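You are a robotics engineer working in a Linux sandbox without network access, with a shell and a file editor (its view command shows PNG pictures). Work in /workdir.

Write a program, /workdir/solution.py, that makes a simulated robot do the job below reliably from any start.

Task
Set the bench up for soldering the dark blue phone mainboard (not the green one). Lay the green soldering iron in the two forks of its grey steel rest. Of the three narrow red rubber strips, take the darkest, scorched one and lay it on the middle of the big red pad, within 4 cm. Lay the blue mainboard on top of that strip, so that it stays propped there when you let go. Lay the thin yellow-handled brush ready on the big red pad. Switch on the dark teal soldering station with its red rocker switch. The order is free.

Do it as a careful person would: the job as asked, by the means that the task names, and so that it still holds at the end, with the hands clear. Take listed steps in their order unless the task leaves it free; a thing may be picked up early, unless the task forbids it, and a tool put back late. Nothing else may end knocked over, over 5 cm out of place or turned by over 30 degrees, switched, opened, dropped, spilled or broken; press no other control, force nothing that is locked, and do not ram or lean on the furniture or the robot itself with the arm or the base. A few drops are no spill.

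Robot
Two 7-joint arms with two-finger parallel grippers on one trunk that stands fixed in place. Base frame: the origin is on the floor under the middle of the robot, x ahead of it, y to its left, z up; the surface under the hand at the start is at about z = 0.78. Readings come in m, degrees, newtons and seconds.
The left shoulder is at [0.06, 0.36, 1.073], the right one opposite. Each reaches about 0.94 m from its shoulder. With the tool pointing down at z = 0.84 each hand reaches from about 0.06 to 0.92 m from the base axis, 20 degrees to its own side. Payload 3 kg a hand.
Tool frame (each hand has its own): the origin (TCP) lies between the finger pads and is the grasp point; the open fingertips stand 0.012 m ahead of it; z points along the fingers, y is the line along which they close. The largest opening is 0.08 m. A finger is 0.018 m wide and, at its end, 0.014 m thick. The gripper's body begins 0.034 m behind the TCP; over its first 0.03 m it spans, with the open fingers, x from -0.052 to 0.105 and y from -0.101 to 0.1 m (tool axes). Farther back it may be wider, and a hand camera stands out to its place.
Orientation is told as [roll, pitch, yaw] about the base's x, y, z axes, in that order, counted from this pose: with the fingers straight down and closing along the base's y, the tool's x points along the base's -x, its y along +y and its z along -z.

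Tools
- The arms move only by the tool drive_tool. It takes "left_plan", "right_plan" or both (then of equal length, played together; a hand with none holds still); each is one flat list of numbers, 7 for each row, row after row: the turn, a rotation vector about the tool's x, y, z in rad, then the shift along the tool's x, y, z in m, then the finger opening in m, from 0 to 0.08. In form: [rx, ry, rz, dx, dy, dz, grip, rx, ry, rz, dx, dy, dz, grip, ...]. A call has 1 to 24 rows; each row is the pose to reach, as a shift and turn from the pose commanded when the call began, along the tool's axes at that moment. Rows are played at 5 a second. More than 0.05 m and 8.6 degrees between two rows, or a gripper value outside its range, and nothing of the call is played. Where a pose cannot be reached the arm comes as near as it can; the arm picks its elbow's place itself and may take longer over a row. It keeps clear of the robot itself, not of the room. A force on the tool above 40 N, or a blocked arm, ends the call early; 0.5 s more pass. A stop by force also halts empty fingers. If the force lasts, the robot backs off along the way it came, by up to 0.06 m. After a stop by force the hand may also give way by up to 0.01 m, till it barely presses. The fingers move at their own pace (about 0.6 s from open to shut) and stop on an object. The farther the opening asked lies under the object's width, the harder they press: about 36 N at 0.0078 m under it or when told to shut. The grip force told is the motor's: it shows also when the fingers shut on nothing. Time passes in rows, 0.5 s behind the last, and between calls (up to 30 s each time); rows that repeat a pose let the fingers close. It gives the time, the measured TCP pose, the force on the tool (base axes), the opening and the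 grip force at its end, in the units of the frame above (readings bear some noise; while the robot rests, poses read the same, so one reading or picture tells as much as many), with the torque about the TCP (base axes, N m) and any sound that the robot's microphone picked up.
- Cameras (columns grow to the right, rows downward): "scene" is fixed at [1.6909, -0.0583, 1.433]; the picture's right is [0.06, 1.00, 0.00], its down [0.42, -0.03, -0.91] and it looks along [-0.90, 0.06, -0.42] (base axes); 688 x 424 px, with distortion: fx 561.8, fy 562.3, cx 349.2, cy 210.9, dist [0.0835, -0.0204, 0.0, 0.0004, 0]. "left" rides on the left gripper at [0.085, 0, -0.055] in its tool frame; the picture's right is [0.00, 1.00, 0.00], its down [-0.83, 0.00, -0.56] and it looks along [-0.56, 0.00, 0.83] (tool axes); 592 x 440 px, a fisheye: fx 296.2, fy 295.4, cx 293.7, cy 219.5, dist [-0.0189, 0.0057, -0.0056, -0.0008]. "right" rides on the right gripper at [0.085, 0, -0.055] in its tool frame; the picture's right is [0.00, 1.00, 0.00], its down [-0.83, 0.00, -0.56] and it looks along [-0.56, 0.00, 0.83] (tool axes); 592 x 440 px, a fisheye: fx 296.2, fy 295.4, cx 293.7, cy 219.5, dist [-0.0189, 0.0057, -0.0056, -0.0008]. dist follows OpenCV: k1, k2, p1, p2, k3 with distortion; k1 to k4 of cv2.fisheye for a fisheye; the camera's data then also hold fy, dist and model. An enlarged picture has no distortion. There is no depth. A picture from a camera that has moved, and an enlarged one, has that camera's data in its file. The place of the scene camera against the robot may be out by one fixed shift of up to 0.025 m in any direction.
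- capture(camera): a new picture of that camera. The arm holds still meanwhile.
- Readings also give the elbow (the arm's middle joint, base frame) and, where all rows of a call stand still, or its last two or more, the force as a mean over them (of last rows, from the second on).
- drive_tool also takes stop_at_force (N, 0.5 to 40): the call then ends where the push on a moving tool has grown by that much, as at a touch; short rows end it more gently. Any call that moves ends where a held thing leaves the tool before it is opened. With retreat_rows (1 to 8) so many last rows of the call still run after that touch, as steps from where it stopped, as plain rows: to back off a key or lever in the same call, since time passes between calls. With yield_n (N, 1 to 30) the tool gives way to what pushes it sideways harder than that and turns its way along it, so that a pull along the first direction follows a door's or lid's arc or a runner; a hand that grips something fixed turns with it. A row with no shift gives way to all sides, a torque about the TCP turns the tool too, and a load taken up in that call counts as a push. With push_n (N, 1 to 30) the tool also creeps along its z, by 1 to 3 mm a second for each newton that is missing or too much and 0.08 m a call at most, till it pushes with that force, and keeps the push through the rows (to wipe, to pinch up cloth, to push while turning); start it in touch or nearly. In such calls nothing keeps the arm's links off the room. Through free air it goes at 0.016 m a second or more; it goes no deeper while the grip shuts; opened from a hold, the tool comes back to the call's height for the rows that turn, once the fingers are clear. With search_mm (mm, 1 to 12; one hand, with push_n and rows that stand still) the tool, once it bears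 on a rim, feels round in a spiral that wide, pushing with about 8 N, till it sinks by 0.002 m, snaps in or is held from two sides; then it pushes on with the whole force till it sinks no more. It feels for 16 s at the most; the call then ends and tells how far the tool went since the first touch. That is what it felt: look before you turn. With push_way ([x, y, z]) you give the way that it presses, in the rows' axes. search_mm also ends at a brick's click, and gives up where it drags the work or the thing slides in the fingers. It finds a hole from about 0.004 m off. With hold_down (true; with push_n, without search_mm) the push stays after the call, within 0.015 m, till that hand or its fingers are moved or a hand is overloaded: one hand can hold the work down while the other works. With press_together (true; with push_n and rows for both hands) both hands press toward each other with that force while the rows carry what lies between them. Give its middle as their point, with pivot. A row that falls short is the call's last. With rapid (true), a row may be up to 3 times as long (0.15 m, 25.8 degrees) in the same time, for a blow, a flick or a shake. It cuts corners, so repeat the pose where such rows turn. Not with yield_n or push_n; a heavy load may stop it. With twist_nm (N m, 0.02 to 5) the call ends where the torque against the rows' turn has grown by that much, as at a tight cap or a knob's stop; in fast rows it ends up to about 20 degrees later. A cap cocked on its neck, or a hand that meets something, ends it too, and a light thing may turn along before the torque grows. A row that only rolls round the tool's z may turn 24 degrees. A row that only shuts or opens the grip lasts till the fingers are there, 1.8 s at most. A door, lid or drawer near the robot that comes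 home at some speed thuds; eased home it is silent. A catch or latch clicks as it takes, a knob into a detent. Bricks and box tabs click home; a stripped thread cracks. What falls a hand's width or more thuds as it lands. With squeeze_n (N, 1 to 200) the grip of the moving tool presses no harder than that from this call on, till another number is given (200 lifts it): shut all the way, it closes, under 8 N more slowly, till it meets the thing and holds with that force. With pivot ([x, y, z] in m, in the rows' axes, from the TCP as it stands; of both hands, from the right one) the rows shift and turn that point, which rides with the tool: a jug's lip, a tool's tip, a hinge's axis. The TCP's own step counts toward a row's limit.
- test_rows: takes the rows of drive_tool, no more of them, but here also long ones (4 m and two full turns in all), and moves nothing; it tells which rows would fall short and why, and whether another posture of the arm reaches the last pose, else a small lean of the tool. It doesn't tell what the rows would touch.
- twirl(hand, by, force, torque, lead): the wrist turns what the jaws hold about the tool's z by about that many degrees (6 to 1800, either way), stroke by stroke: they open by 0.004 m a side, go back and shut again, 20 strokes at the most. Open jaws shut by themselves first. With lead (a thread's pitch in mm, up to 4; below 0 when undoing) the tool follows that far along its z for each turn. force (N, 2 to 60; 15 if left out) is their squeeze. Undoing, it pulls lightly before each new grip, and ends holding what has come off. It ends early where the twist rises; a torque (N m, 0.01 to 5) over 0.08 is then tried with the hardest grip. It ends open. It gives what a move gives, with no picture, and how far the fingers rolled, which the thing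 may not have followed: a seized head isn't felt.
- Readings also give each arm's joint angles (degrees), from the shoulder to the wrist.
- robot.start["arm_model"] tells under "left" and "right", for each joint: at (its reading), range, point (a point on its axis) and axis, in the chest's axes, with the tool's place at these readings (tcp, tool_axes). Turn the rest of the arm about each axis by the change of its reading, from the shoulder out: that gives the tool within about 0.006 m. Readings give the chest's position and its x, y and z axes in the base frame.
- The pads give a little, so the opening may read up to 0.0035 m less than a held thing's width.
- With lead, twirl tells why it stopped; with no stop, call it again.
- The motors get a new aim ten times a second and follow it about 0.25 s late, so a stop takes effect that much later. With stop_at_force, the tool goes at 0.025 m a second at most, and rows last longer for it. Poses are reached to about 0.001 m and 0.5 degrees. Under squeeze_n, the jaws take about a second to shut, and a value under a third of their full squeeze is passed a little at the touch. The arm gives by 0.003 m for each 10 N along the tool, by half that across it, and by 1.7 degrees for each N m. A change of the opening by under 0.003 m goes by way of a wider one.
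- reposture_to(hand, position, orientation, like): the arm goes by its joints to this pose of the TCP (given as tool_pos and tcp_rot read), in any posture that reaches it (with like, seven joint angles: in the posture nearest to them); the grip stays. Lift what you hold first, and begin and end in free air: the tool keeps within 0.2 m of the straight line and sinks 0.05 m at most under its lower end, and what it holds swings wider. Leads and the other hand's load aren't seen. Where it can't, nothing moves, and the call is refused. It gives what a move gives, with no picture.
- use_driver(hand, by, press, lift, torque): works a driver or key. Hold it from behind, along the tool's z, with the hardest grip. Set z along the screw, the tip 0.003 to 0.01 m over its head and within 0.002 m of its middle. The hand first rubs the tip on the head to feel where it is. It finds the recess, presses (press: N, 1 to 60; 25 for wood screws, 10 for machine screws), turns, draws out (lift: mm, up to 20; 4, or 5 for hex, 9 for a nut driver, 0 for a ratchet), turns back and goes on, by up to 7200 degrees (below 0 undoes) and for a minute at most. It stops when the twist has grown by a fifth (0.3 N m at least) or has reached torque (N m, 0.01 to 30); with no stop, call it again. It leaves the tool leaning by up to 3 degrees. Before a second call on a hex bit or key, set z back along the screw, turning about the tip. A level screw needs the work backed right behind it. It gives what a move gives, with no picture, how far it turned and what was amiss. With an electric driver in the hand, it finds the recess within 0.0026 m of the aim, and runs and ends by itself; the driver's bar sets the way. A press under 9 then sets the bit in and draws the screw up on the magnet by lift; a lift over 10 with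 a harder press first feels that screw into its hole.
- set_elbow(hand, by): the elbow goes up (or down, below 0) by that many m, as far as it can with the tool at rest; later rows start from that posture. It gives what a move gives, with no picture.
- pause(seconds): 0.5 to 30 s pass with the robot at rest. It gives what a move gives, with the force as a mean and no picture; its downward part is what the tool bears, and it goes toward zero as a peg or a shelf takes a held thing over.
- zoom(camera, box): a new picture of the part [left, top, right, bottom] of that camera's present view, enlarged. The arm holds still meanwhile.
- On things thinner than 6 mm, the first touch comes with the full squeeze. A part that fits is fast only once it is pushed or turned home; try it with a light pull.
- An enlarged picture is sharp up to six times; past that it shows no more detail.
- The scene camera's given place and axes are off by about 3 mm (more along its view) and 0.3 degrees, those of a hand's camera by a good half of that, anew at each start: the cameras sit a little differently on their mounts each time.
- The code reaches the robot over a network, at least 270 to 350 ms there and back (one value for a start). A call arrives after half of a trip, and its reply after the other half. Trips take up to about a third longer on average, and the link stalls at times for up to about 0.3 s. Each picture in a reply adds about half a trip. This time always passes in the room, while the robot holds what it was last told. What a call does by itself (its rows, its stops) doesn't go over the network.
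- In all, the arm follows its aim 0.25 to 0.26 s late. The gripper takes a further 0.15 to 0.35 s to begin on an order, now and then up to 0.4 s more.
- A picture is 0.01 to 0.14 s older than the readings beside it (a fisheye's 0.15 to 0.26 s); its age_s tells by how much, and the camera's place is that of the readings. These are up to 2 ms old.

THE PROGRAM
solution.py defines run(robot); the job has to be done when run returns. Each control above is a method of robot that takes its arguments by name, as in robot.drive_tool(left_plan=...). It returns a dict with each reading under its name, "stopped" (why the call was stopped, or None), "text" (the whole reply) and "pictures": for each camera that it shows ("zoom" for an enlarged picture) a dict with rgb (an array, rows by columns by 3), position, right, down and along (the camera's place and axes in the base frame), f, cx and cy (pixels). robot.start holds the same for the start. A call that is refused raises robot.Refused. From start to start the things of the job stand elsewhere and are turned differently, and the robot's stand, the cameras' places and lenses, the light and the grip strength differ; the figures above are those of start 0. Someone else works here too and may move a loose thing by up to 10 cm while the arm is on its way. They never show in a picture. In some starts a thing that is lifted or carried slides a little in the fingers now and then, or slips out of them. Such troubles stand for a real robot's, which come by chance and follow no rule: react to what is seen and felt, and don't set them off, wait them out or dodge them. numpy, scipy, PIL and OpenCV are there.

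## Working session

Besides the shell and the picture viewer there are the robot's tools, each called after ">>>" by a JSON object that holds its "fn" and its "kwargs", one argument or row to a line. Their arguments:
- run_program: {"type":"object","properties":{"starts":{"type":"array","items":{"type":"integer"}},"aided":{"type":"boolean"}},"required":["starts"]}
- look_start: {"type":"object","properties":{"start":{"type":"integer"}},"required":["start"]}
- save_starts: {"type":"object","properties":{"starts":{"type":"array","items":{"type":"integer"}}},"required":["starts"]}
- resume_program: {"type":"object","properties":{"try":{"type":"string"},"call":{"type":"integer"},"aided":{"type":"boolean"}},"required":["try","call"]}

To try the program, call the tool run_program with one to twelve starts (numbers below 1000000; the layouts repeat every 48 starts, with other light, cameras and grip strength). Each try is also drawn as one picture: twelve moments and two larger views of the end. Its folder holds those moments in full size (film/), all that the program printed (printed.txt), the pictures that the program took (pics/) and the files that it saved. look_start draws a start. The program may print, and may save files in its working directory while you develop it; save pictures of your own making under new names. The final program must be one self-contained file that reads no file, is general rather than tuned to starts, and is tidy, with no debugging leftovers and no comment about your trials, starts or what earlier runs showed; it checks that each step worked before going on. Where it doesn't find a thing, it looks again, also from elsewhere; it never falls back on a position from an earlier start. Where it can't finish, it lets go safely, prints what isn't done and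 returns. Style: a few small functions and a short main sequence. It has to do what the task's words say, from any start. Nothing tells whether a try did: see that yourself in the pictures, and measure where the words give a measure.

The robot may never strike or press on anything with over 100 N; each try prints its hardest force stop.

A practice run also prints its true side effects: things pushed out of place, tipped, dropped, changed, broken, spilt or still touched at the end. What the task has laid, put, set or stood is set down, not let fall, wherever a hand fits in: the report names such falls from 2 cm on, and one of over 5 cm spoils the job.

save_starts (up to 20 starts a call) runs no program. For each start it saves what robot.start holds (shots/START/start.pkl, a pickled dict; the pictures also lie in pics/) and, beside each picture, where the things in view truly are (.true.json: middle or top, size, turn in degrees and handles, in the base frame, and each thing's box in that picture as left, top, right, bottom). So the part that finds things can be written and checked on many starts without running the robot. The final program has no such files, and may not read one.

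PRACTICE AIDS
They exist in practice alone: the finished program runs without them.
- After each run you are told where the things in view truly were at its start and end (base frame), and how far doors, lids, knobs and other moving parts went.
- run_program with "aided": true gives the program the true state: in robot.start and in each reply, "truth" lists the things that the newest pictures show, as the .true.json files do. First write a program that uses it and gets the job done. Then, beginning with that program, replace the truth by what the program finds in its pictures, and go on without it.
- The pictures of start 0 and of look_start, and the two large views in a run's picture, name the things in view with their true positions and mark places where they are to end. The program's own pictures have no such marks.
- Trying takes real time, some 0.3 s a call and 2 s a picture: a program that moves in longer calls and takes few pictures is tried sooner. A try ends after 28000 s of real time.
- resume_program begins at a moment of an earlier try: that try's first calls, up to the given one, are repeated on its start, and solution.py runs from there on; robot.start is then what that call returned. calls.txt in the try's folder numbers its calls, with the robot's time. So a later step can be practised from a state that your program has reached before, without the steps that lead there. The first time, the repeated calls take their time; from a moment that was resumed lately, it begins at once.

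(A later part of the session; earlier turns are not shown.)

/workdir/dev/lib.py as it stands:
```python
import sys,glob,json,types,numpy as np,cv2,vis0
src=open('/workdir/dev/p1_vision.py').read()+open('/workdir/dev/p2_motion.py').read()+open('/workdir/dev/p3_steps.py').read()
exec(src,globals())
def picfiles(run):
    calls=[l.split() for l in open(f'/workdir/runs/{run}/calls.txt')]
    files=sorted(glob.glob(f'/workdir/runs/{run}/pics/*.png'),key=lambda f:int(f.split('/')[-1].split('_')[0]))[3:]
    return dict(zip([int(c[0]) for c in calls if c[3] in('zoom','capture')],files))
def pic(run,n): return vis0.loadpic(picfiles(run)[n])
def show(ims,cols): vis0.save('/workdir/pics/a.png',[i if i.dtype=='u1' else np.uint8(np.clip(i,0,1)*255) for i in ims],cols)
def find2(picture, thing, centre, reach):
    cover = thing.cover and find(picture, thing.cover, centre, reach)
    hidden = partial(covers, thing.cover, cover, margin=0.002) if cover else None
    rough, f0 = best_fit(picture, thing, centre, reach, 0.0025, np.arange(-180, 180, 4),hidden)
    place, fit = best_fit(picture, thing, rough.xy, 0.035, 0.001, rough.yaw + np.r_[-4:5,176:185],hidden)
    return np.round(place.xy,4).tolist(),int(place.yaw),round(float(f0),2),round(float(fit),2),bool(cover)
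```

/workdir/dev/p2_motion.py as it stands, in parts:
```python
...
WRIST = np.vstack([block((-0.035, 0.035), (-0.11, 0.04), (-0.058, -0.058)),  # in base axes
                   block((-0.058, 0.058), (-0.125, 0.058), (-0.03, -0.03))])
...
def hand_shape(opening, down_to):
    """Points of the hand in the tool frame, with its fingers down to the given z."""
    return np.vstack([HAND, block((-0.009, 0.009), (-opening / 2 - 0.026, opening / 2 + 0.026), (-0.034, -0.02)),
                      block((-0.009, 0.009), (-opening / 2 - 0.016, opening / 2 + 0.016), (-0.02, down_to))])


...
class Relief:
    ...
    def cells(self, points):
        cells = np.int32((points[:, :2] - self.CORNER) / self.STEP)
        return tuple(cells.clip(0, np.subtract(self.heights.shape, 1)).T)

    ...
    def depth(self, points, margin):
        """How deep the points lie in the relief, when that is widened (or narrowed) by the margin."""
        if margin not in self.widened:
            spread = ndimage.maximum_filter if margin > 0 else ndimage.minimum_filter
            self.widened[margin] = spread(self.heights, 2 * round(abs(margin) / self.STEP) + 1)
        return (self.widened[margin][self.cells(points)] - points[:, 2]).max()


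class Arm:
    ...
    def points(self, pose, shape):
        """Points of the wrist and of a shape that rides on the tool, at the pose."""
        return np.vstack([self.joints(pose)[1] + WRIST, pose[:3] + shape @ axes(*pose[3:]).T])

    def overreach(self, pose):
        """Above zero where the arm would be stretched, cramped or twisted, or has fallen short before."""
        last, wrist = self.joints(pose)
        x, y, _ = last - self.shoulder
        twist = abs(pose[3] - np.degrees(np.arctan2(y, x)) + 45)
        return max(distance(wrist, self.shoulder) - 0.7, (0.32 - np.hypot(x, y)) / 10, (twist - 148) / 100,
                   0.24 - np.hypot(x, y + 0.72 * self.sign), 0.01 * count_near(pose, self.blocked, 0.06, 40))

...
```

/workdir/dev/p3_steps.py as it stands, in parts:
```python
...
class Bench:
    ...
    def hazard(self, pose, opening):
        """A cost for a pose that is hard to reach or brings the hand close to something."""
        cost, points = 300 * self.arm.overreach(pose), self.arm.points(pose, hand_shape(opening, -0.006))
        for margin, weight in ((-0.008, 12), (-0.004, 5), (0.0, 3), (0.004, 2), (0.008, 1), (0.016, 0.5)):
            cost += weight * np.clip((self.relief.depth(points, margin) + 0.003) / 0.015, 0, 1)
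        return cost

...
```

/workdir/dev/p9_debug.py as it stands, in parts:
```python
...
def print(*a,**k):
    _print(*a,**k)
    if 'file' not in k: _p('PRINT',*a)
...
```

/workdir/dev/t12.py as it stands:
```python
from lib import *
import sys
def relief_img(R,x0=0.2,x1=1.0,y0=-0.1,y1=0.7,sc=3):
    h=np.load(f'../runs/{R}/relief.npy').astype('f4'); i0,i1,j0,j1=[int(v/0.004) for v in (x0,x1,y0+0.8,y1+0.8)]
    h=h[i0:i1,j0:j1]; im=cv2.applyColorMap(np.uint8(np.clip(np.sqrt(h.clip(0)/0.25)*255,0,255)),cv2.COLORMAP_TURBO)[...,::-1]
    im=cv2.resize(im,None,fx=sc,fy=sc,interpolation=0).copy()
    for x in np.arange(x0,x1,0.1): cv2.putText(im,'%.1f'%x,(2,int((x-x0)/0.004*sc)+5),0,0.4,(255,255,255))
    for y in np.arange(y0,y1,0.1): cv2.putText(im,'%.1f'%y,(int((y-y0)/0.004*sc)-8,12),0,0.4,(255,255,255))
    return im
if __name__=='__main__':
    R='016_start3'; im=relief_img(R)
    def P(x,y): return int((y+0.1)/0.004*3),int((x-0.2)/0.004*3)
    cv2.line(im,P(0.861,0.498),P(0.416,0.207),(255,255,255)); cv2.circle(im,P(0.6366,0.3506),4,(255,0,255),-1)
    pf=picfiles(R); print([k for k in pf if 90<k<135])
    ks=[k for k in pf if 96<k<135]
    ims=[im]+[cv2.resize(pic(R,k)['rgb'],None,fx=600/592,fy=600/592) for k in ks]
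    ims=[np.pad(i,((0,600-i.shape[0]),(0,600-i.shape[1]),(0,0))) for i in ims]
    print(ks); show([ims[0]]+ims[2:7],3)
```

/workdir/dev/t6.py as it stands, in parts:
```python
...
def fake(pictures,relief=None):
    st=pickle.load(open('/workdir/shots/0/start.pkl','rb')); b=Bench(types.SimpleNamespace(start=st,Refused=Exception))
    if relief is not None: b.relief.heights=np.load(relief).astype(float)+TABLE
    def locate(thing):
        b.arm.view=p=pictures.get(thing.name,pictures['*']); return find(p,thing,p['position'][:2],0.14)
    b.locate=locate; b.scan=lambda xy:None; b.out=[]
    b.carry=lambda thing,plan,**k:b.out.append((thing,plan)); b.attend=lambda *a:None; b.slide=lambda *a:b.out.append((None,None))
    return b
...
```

View /workdir/pics/a.png

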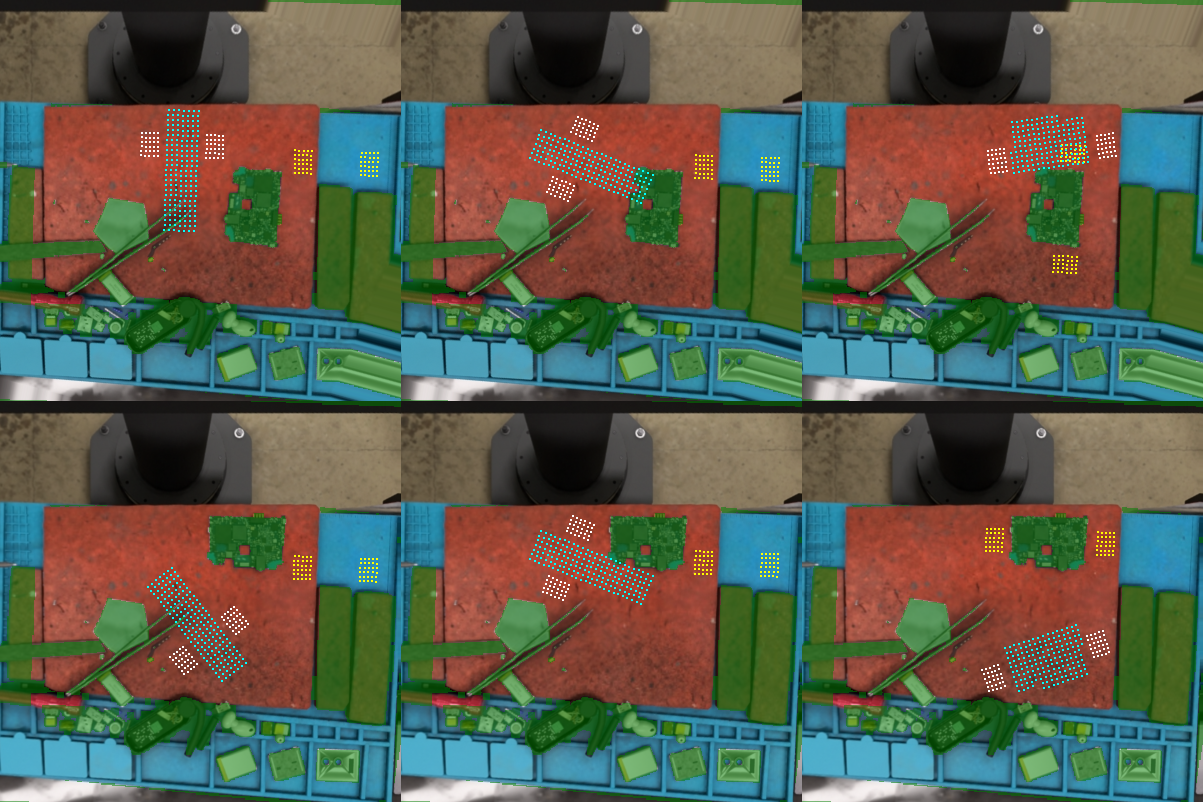

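```bash
cd /workdir && for r in runs/01[68]_start*; do awk -v r=$r '/CARRY/ && /mainboard/ && /0.063/ {n=7} n>0 && !/fit/ && !/plan/ {print r, substr($0,1,175); n--}' $r/log.txt; done | cut -c6- | head -90
```

```text
016_start0  115.0 #47 CARRY left blue mainboard 1.07 ((0.0, 0.0), 270, 0, 0, 0.063) [0.351, 0.1, 0.8, -69.0, 0.0] [0.323, -0.046, 0.8, -2.0, 0.0]
016_start0  125.7 #50 touch [0.35, 0.1006, 0.8005, -69.1, 0.2] off [-1.0, 0.6, 0.5]
016_start0  127.8 #51 jaws 0 0.0614
016_start0  129.4 #52 jaws 0 0.0611
016_start0  137.0 #55 touch [0.3237, -0.0464, 0.8003, -1.9, -0.4] off [0.5, -0.0, 0.3]
016_start0  139.9 #57 jaws 0.0711 0.0709
016_start0  169.8 #69 SLID [0.3603, 0.1471]
016_start0  210.9 #88 CARRY left blue mainboard 1.04 ((0.0, 0.0), 270, 0, 0, 0.063) [0.326, -0.045, 0.8, 0.0, 0.0] [0.361, 0.045, 0.808, -71.0, 0.0]
016_start0  226.7 #92 touch [0.3251, -0.0451, 0.8004, 0.2, 0.1] off [-0.6, -0.2, 0.4]
016_start0  228.7 #93 jaws 0 0.0616
016_start0  230.2 #94 jaws 0 0.0608
016_start0  237.6 #97 touch [0.3607, 0.0442, 0.8084, -71.1, 0.0] off [-0.3, -1.0, 0.4]
016_start0  240.1 #99 jaws 0.0708 0.0708
016_start0  265.0 #110 CARRY left yellow brush 1.07 ((0.006, 0.0), 180, -12, 0, 0.007) [0.856, 0.255, 0.794, -68.0, -12.0] [0.368, 0.115, 0.802, -2.0, -12.0]
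016_start1  113.8 #47 CARRY left blue mainboard 1.45 ((0.0, 0.0), 270, 0, 0, 0.063) [0.413, 0.104, 0.8, -108.0, 0.0] [0.376, -0.052, 0.8, -92.0, 0.0]
016_start1  124.8 #50 touch [0.4128, 0.1043, 0.8004, -107.8, -0.3] off [0.3, 0.3, 0.4]
016_start1  126.2 #51 jaws 0 0.0621
016_start1  127.7 #52 jaws 0 0.0609
016_start1  135.5 #55 touch [0.3766, -0.051, 0.8003, -91.7, -0.1] off [0.1, 1.0, 0.3]
016_start1  138.6 #57 jaws 0.0709 0.0713
016_start1  170.5 #69 SLID [0.4118, 0.1463]
016_start1  216.9 #90 CARRY left blue mainboard 1.70 ((0.0, 0.0), 270, 0, 0, 0.063) [0.377, -0.052, 0.8, -91.0, 0.0] [0.41, 0.049, 0.808, -71.0, 0.0]
016_start1  226.9 #93 touch [0.3779, -0.0522, 0.8002, -91.0, 0.1] off [1.3, 0.3, 0.2]
016_start1  228.3 #94 jaws 0 0.0616
016_start1  229.8 #95 jaws 0 0.0609
016_start1  236.6 #98 touch [0.4099, 0.0495, 0.8084, -71.1, -0.2] off [-0.2, 0.8, 0.4]
016_start1  239.1 #100 jaws 0.0709 0.0709
016_start1  262.2 #111 CARRY left yellow brush 1.23 ((-0.012, 0.0), 180, 24, 0, 0.007) [0.891, 0.185, 0.795, -175.0, 24.0] [0.412, 0.115, 0.803, -182.0, 24.0]
016_start13  160.7 #67 CARRY left blue mainboard 0.80 ((0.0, 0.0), 90, 0, 0, 0.063) [0.422, 0.064, 0.8, -49.0, 0.0] [0.374, -0.046, 0.8, -2.0, 0.0]
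016_start13  174.0 #71 touch [0.4213, 0.0631, 0.8003, -48.8, 0.1] off [-0.7, -0.8, 0.3]
016_start13  176.0 #72 jaws 0 0.0613
016_start13  177.6 #73 jaws 0 0.0609
016_start13  184.4 #76 touch [0.3751, -0.0445, 0.8005, -2.0, 0.0] off [1.4, 1.4, 0.5]
016_start13  187.0 #78 jaws 0.0709 0.0709
016_start13  217.7 #90 SLID [0.4128, 0.1462]
016_start13  265.8 #111 CARRY left blue mainboard 0.94 ((0.0, 0.0), 90, 0, 0, 0.063) [0.375, -0.046, 0.8, -2.0, 0.0] [0.41, 0.047, 0.808, -71.0, 0.0]
016_start13  278.7 #115 touch [0.3763, -0.0456, 0.8002, -2.0, 0.2] off [1.2, -0.1, 0.2]
016_start13  280.7 #116 jaws 0 0.0612
016_start13  282.4 #117 jaws 0 0.0612
016_start13  289.9 #120 touch [0.4094, 0.0471, 0.8084, -71.2, 0.0] off [-0.2, -0.2, 0.4]
016_start13  292.6 #122 jaws 0.0712 0.0711
016_start13  317.8 #133 CARRY left yellow brush 3.96 ((0.0, 0.0), 0, 12, 15, 0.007) [0.853, 0.32, 0.794, 103.0, 12.0] [0.425, 0.114, 0.802, -2.0, 12.0]
016_start5  112.7 #47 CARRY left blue mainboard 1.91 ((0.0, 0.003), 90, 0, 0, 0.063) [0.41, 0.098, 0.8, -117.0, 0.0] [0.399, -0.064, 0.8, -92.0, 0.0]
016_start5  123.7 #50 touch [0.4114, 0.0977, 0.8002, -116.8, 0.0] off [1.3, -0.6, 0.2]
016_start5  126.1 #51 jaws 0 0.0614
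016_start5  127.5 #52 jaws 0 0.0611
016_start5  135.6 #55 touch [0.3996, -0.0631, 0.8028, -91.7, -0.3] off [0.5, 0.7, 2.8]
016_start5  138.6 #57 jaws 0.0711 0.0712
016_start5  169.2 #69 SLID [0.4103, 0.1469]
016_start5  214.4 #90 CARRY left blue mainboard 1.21 ((0.0, 0.009), 90, 0, 0, 0.063) [0.398, -0.071, 0.8, -89.0, 0.0] [0.41, 0.037, 0.808, -61.0, 0.0]
016_start5  223.8 #93 touch [0.3979, -0.0708, 0.8003, -89.0, 0.0] off [-0.4, -0.2, 0.3]
016_start5  225.3 #94 jaws 0 0.0625
016_start5  226.7 #95 jaws 0 0.0618
016_start5  233.8 #98 touch [0.4092, 0.0379, 0.8081, -61.2, 0.0] off [-0.4, 0.9, 0.1]
016_start5  236.7 #100 jaws 0.0718 0.0719
016_start5  259.8 #111 CARRY left yellow brush 2.63 ((0.0, 0.0), 0, 24, 45, 0.007) [0.908, 0.302, 0.795, -186.0, 24.0] [0.423, 0.113, 0.803, -182.0, 24.0]
018_start10  181.3 #70 CARRY left blue mainboard 1.54 ((0.0, 0.003), 90, 0, 0, 0, 0.063) [0.425, 0.044, 0.8, -18.0, 0.0] [0.386, -0.042, 0.808, -171.0, 0.0]
018_start10  194.1 #73 touch [0.4254, 0.0456, 0.8004, -18.0, 0.0] off [0.5, 1.5, 0.4]
018_start10  195.6 #74 jaws 0 0.062
018_start10  197.2 #75 jaws 0 0.0609
018_start10  207.9 #79 touch [0.3865, -0.0423, 0.8083, -171.3, 0.3] off [0.2, -0.4, 0.3]
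018_start10  211.0 #81 jaws 0.0711 0.071
018_start10  241.5 #96 CARRY left yellow brush 1.45 ((0.0, 0.0), 0, 0, 0, 0, 0.007) [0.695, 0.167, 0.792, -87.0, 0.0] [0.424, 0.021, 0.8, -31.0, 0.0]
018_start2  190.7 #72 CARRY left blue mainboard 0.93 ((0.0, 0.0), 270, 0, 0, 0, 0.063) [0.408, 0.094, 0.8, -87.0, 0.0] [0.34, 0.025, 0.808, -3.0, 0.0]
018_start2  199.3 #75 touch [0.4084, 0.0945, 0.8004, -86.8, -0.1] off [0.9, 0.5, 0.4]
018_start2  201.3 #76 jaws 0 0.0613
018_start2  202.8 #77 jaws 0 0.0607
018_start2  210.8 #80 touch [0.3403, 0.0246, 0.8082, -3.0, 0.2] off [0.0, -0.2, 0.2]
018_start2  213.9 #82 jaws 0.0707 0.0711
018_start2  253.1 #98 CARRY left yellow brush 2.16 ((-0.024, 0.0), 0, 0, -30, 0, 0.007) [0.839, 0.355, 0.792, -149.0, 0.0] [0.395, 0.101, 0.8, -171.0, 0.0]
018_start4 1066.6 #439 CARRY left blue mainboard 3.88 ((0.0, 0.003), 90, 0, 0, 0, 0.063) [0.318, 0.073, 0.8, -180.0, 0.0] [0.388, 0.042, 0.808, -232.0, 0.0]
018_start4 1079.0 #442 touch [0.3179, 0.0719, 0.8004, -179.8, -0.1] off [-0.4, -0.9, 0.4]
018_start4 1080.4 #443 jaws 0 0.0627
018_start4 1081.9 #444 jaws 0 0.0608
018_start4 1084.5 #445 !! [0.3713, 0.0486, 0.8286] [0.0, -0.2, 140.1] 0.0264 stopped in row 9 (left hand): the held thing left the tool; the commanded pose is now the measured one None [
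018_start4 1084.5 #445 PRINT board_on_strip: stopped in row 9 (left hand): the held thing left the tool; the commanded pose is now the measured one
018_start4 1091.2 #449 jaws 0.01 0.0099
018_start4 1098.9 #453 CARRY left blue mainboard 3.65 ((0.0, 0.003), 90, 0, 0, 0, 0.063) [0.327, 0.07, 0.8, -184.0, 0.0] [0.385, 0.04, 0.808, -232.0, 0.0]
018_start4 1108.6 #456 touch [0.3271, 0.0699, 0.8003, -184.0, 0.0] off [0.3, 0.1, 0.3]
018_start4 1110.0 #457 jaws 0 0.0615
018_start4 1111.5 #458 jaws 0 0.0613
018_start4 1113.5 #459 !! [0.3483, 0.0592, 0.827] [-0.2, -0.5, 158.5] 0.0423 stopped in row 6 (left hand): the held thing left the tool; the commanded pose is now the measured one None [
018_start4 1113.5 #459 PRINT board_on_strip: stopped in row 6 (left hand): the held thing left the tool; the commanded pose is now the measured one
018_start4 1120.1 #463 jaws 0.01 0.0096
018_start4 1126.6 #467 CARRY left blue mainboard 3.60 ((0.0, 0.009), 90, 0, 0, 0, 0.063) [0.343, 0.071, 0.8, -207.0, 0.0] [0.382, 0.044, 0.808, -232.0, 0.0]
018_start4 1136.1 #470 touch [0.3437, 0.071, 0.8, -206.9, 0.0] off [0.9, 0.2, 0.0]
018_start4 1138.6 #471 jaws 0 0.0622
018_start4 1140.0 #472 jaws 0 0.0618
018_start4 1141.8 #473 !! [0.356, 0.0628, 0.8271] [-0.4, 0.1, 144.9] 0.0411 stopped in row 5 (left hand): the held thing left the tool; the commanded pose is now the measured one None []
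018_start4 1141.8 #473 PRINT board_on_strip: stopped in row 5 (left hand): the held thing left the tool; the commanded pose is now the measured one
```

```bash
cd /workdir && grep -h "left the tool" runs/01[3-8]_start*/log.txt -H | grep '!!' | cut -c6-130; echo; grep -v "  fit" runs/018_start6/log.txt | cut -c1-170 | sed -n 1,50p
```

```text
016_start13/log.txt: 136.2 #53 !! [0.392, -0.0161, 0.8195] [-0.5, 0.1, -167.2] 0.0248 stopped in row 10 (left hand): the held
016_start3/log.txt:1206.9 #482 !! [0.5941, 0.3598, 0.7925] [-0.3, 0.0, -19.8] 0.0061 stopped in row 3 (left hand): the held t
018_start4/log.txt:  96.8 #36 !! [0.3227, -0.1235, 0.8473] [-0.4, 0.0, -98.6] 0.0 stopped in row 7 (left hand): the held thin
018_start4/log.txt:1084.5 #445 !! [0.3713, 0.0486, 0.8286] [0.0, -0.2, 140.1] 0.0264 stopped in row 9 (left hand): the held t
018_start4/log.txt:1113.5 #459 !! [0.3483, 0.0592, 0.827] [-0.2, -0.5, 158.5] 0.0423 stopped in row 6 (left hand): the held t
018_start4/log.txt:1141.8 #473 !! [0.356, 0.0628, 0.8271] [-0.4, 0.1, 144.9] 0.0411 stopped in row 5 (left hand): the held th
018_start6/log.txt: 326.0 #110 !! [0.3188, -0.0494, 0.8313] [0.1, -0.1, 7.9] 0.0472 stopped in row 19 (left hand): the held t

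  67.9 #25 camera error left [-0.00071175 -0.0026563 ]
  77.2 #29 CARRY left soldering iron 0.70 ((0.02, 0.0), 0, 0, 0, 0, 0.012) [0.314, -0.08, 0.8, -101.0, 0.0] [0.347, -0.226, 0.816, -90.0, 0.0]
  89.5 #33 touch [0.3134, -0.0815, 0.8003, -100.9, 0.0] off [-0.3, -1.4, 0.3]
  90.9 #34 jaws 0 0.0115
  92.4 #35 jaws 0 0.0105
 100.0 #38 touch [0.3468, -0.2257, 0.8166, -89.8, 0.0] off [-0.2, 0.3, 0.6]
 102.5 #40 jaws 0.0205 0.0209
 286.4 #97 PRINT iron_on_rest: the iron's rest is nowhere to be seen
 304.1 #104   plan scorched strip 4.88 ((0.024, 0.0), 0, 0, 0, 0, 0.027)
 304.1 #104   plan scorched strip 1.39 ((0.02, 0.0), 0, 0, 0, 0, 0.027)
 304.1 #104   plan blue mainboard 3.19 ((0.0, 0.009), 270, 0, 0, 0, 0.063)
 304.1 #104 CARRY left blue mainboard 3.19 ((0.0, 0.009), 270, 0, 0, 0, 0.063) [0.37, 0.113, 0.8, -97.0, 0.0] [0.317, -0.049, 0.8, 8.0, 0.0]
 318.6 #107 touch [0.369, 0.1112, 0.8003, -97.2, 0.0] off [-1.1, -2.2, 0.3]
 320.0 #108 jaws 0 0.0619
 321.4 #109 jaws 0 0.061
 326.0 #110 !! [0.3188, -0.0494, 0.8313] [0.1, -0.1, 7.9] 0.0472 stopped in row 19 (left hand): the held thing left the tool; the commanded pose is now the measured one N
 326.0 #110 PRINT strip_on_pad: stopped in row 19 (left hand): the held thing left the tool; the commanded pose is now the measured one
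 332.8 #114 jaws 0.01 0.01
 350.8 #122   plan scorched strip 1.47 ((0.02, 0.0), 0, 0, 0, 0, 0.027)
 350.8 #122   plan scorched strip 1.41 ((0.024, 0.0), 0, 0, 0, 0, 0.027)
 350.8 #122   plan blue mainboard 2.63 ((0.0, 0.006), 90, 0, 0, 0, 0.063)
 369.8 #128 SLID [0.3612, 0.1446]
 383.1 #134   plan scorched strip 1.46 ((0.02, 0.0), 0, 0, 0, 0, 0.027)
 383.1 #134   plan scorched strip 1.42 ((0.02, 0.0), 0, 0, 0, 0, 0.027)
 383.1 #134   plan blue mainboard 2.71 ((0.0, 0.006), 90, 0, 0, 0, 0.063)
 383.1 #134 CARRY left scorched strip 1.46 ((0.02, 0.0), 0, 0, 0, 0, 0.027) [0.343, 0.144, 0.8, -181.0, 0.0] [0.343, 0.039, 0.804, -161.0, 0.0]
 397.6 #138 touch [0.3432, 0.1447, 0.8001, -180.9, 0.3] off [0.5, 0.7, 0.1]
 399.4 #139 jaws 0 0.0264
 400.8 #140 jaws 0 0.0253
 407.5 #143 touch [0.3424, 0.039, 0.8097, -160.9, 0.2] off [-0.2, -0.2, 5.7]
 410.0 #145 jaws 0.0357 0.0354
 415.0 #148 CARRY left blue mainboard 3.05 ((0.0, 0.0), 270, 0, 0, 0, 0.063) [0.33, -0.038, 0.8, -15.0, 0.0] [0.362, 0.045, 0.808, -71.0, 0.0]
 432.6 #152 touch [0.331, -0.0365, 0.8002, -15.0, -0.1] off [1.2, 1.4, 0.2]
 435.4 #153 jaws 0 0.0605
 436.9 #154 jaws 0 0.06
 443.9 #157 touch [0.3616, 0.0452, 0.8106, -71.1, -0.1] off [-0.8, 0.2, 2.6]
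 447.0 #159 jaws 0.0503 0.0498
 482.1 #174   plan yellow brush 4.52 ((0.06, 0.0), 0, 12, 0, 0, 0.007)
 482.1 #174 CARRY left yellow brush 4.52 ((0.06, 0.0), 0, 12, 0, 0, 0.007) [0.784, 0.175, 0.794, 78.0, 12.0] [0.433, 0.104, 0.802, 9.0, 12.0]
 504.4 #179 touch [0.7843, 0.1751, 0.794, 78.4, 12.4] off [0.3, -0.1, 0.4]
 505.8 #180 jaws 0 0.0058
 507.2 #181 jaws 0 0.0047
 521.4 #185 touch [0.4335, 0.1035, 0.8018, 9.0, 11.7] off [0.9, -0.4, 0.2]
 523.9 #187 jaws 0.0147 0.0148
 547.1 #197 !! [0.6203, -0.167, 0.8453] [0.0, 0.1, -1.2] 0.0 stopped in row 11 (left hand): the force on the tool changed by as much as was asked; the commanded pose now 
 547.1 #197 touch [0.6203, -0.167, 0.8453, -1.2, 0.1] off [2.3, 1.7, 0.3]
 645.2 #228 !! [0.4948, 0.0956, 1.0991] [0.2, 20.2, -75.0] 0.0801 None None [('right hand out of reach, approached as far as the arm can', 'row 12 (row 12: joint 1, 7 at 
 645.2 #228 PRINT iron_on_rest: a pose is out of reach
 827.9 #285 PRINT iron_on_rest: the iron's rest is nowhere to be seen
 849.5 #292 PRINT Not done: iron on rest
```

```bash
cd /workdir/dev && cat > t20.py <<'E'
from t6 import *
from t12 import relief_img
ims=[]
for R in ('018_start4','018_start3','018_start6','018_start11'):
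    l=[l for l in open(f'../runs/{R}/log.txt') if 'CARRY' in l and 'iron' in l][0]; k=int(l.split()[1][1:]); print(l.strip())
    start,goal=[np.array(eval('['+s)) for s in l.strip().split('[')[1:]]
    b=fake({'*':pic(R,k)},f'../runs/{R}/relief.npy')
    for name,pose in (('start',start),('goal',goal)):
        pts=b.arm.points(pose,hand_shape(0.023,-0.006)); print(' ',name,'hazard %.2f'%b.hazard(pose,0.023),'over',b.arm.overreach(pose))
        for m in(-0.008,0,0.008,0.016):
            b.relief.depth(pts,m); d=b.relief.widened[m][b.relief.cells(pts)]-pts[:,2]; print('    ',m,'%.3f'%d.max(),np.round(pts[d.argmax()],3),d.argmax(),len(WRIST))
    ims.append(relief_img(R,0.1,0.7,-0.6,0.2,3))
show(ims,2)
E
python t20.py
```

```text
78.5 #29 CARRY left soldering iron 8.58 ((0.02, 0.0), 0, 0, 0, 0, 0.012) [0.312, -0.081, 0.8, -102.0, 0.0] [0.347, -0.225, 0.816, -90.0, 0.0]
  start hazard 6.79 over 0.0
     -0.008 -0.016 [ 0.337 -0.096  0.806] 2927 570
     0 0.007 [ 0.319 -0.073  0.806] 2957 570
     0.008 0.067 [ 0.218 -0.038  0.834] 788 570
     0.016 0.069 [ 0.232 -0.086  0.834] 578 570
  goal hazard 6.50 over 0.0
     -0.008 -0.017 [ 0.374 -0.234  0.822] 2927 570
     0 0.064 [ 0.332 -0.175  0.965] 154 570
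     0.008 0.163 [ 0.331 -0.165  0.866] 1444 570
     0.016 0.163 [ 0.331 -0.165  0.866] 1444 570
77.2 #29 CARRY left soldering iron 7.60 ((0.02, 0.0), 0, 0, 0, 0, 0.012) [0.314, 0.02, 0.8, -101.0, 0.0] [0.347, -0.125, 0.816, -90.0, 0.0]
  start hazard 5.20 over 0.0
     -0.008 -0.016 [0.309 0.021 0.806] 2936 570
     0 0.004 [0.319 0.019 0.806] 2939 570
     0.008 0.009 [0.339 0.006 0.806] 2927 570
     0.016 0.009 [0.328 0.008 0.806] 2924 570
  goal hazard 0.00 over 0.0
     -0.008 -0.023 [ 0.374 -0.134  0.822] 2927 570
     0 -0.014 [ 0.352 -0.116  0.822] 2957 570
     0.008 -0.005 [ 0.364 -0.134  0.822] 2924 570
     0.016 -0.003 [ 0.374 -0.134  0.822] 2927 570
77.2 #29 CARRY left soldering iron 0.70 ((0.02, 0.0), 0, 0, 0, 0, 0.012) [0.314, -0.08, 0.8, -101.0, 0.0] [0.347, -0.226, 0.816, -90.0, 0.0]
  start hazard 0.12 over 0.0
     -0.008 -0.016 [ 0.33  -0.083  0.806] 2942 570
     0 -0.013 [ 0.31  -0.07   0.806] 2954 570
     0.008 -0.008 [ 0.339 -0.094  0.806] 2927 570
     0.016 0.001 [ 0.328 -0.092  0.806] 2924 570
  goal hazard 0.09 over 0.0
     -0.008 -0.017 [ 0.352 -0.235  0.822] 2921 570
     0 -0.010 [ 0.341 -0.235  0.822] 2918 570
     0.008 -0.004 [ 0.364 -0.235  0.822] 2924 570
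     0.016 -0.000 [ 0.374 -0.235  0.822] 2927 570
75.8 #29 CARRY left soldering iron 7.40 ((0.02, 0.0), 0, 0, 0, 0, 0.012) [0.263, -0.08, 0.8, -102.0, 0.0] [0.296, -0.224, 0.816, -90.0, 0.0]
  start hazard 5.44 over 0.0
     -0.008 -0.016 [ 0.267 -0.09   0.806] 2921 570
     0 0.002 [ 0.277 -0.092  0.806] 2924 570
     0.008 0.015 [ 0.277 -0.092  0.806] 2924 570
     0.016 0.015 [ 0.277 -0.092  0.806] 2924 570
  goal hazard 0.10 over 0.0
     -0.008 -0.023 [ 0.324 -0.233  0.822] 2927 570
     0 -0.008 [ 0.29  -0.233  0.822] 2918 570
     0.008 -0.007 [ 0.29  -0.233  0.822] 2918 570
     0.016 0.000 [ 0.324 -0.233  0.822] 2927 570
```

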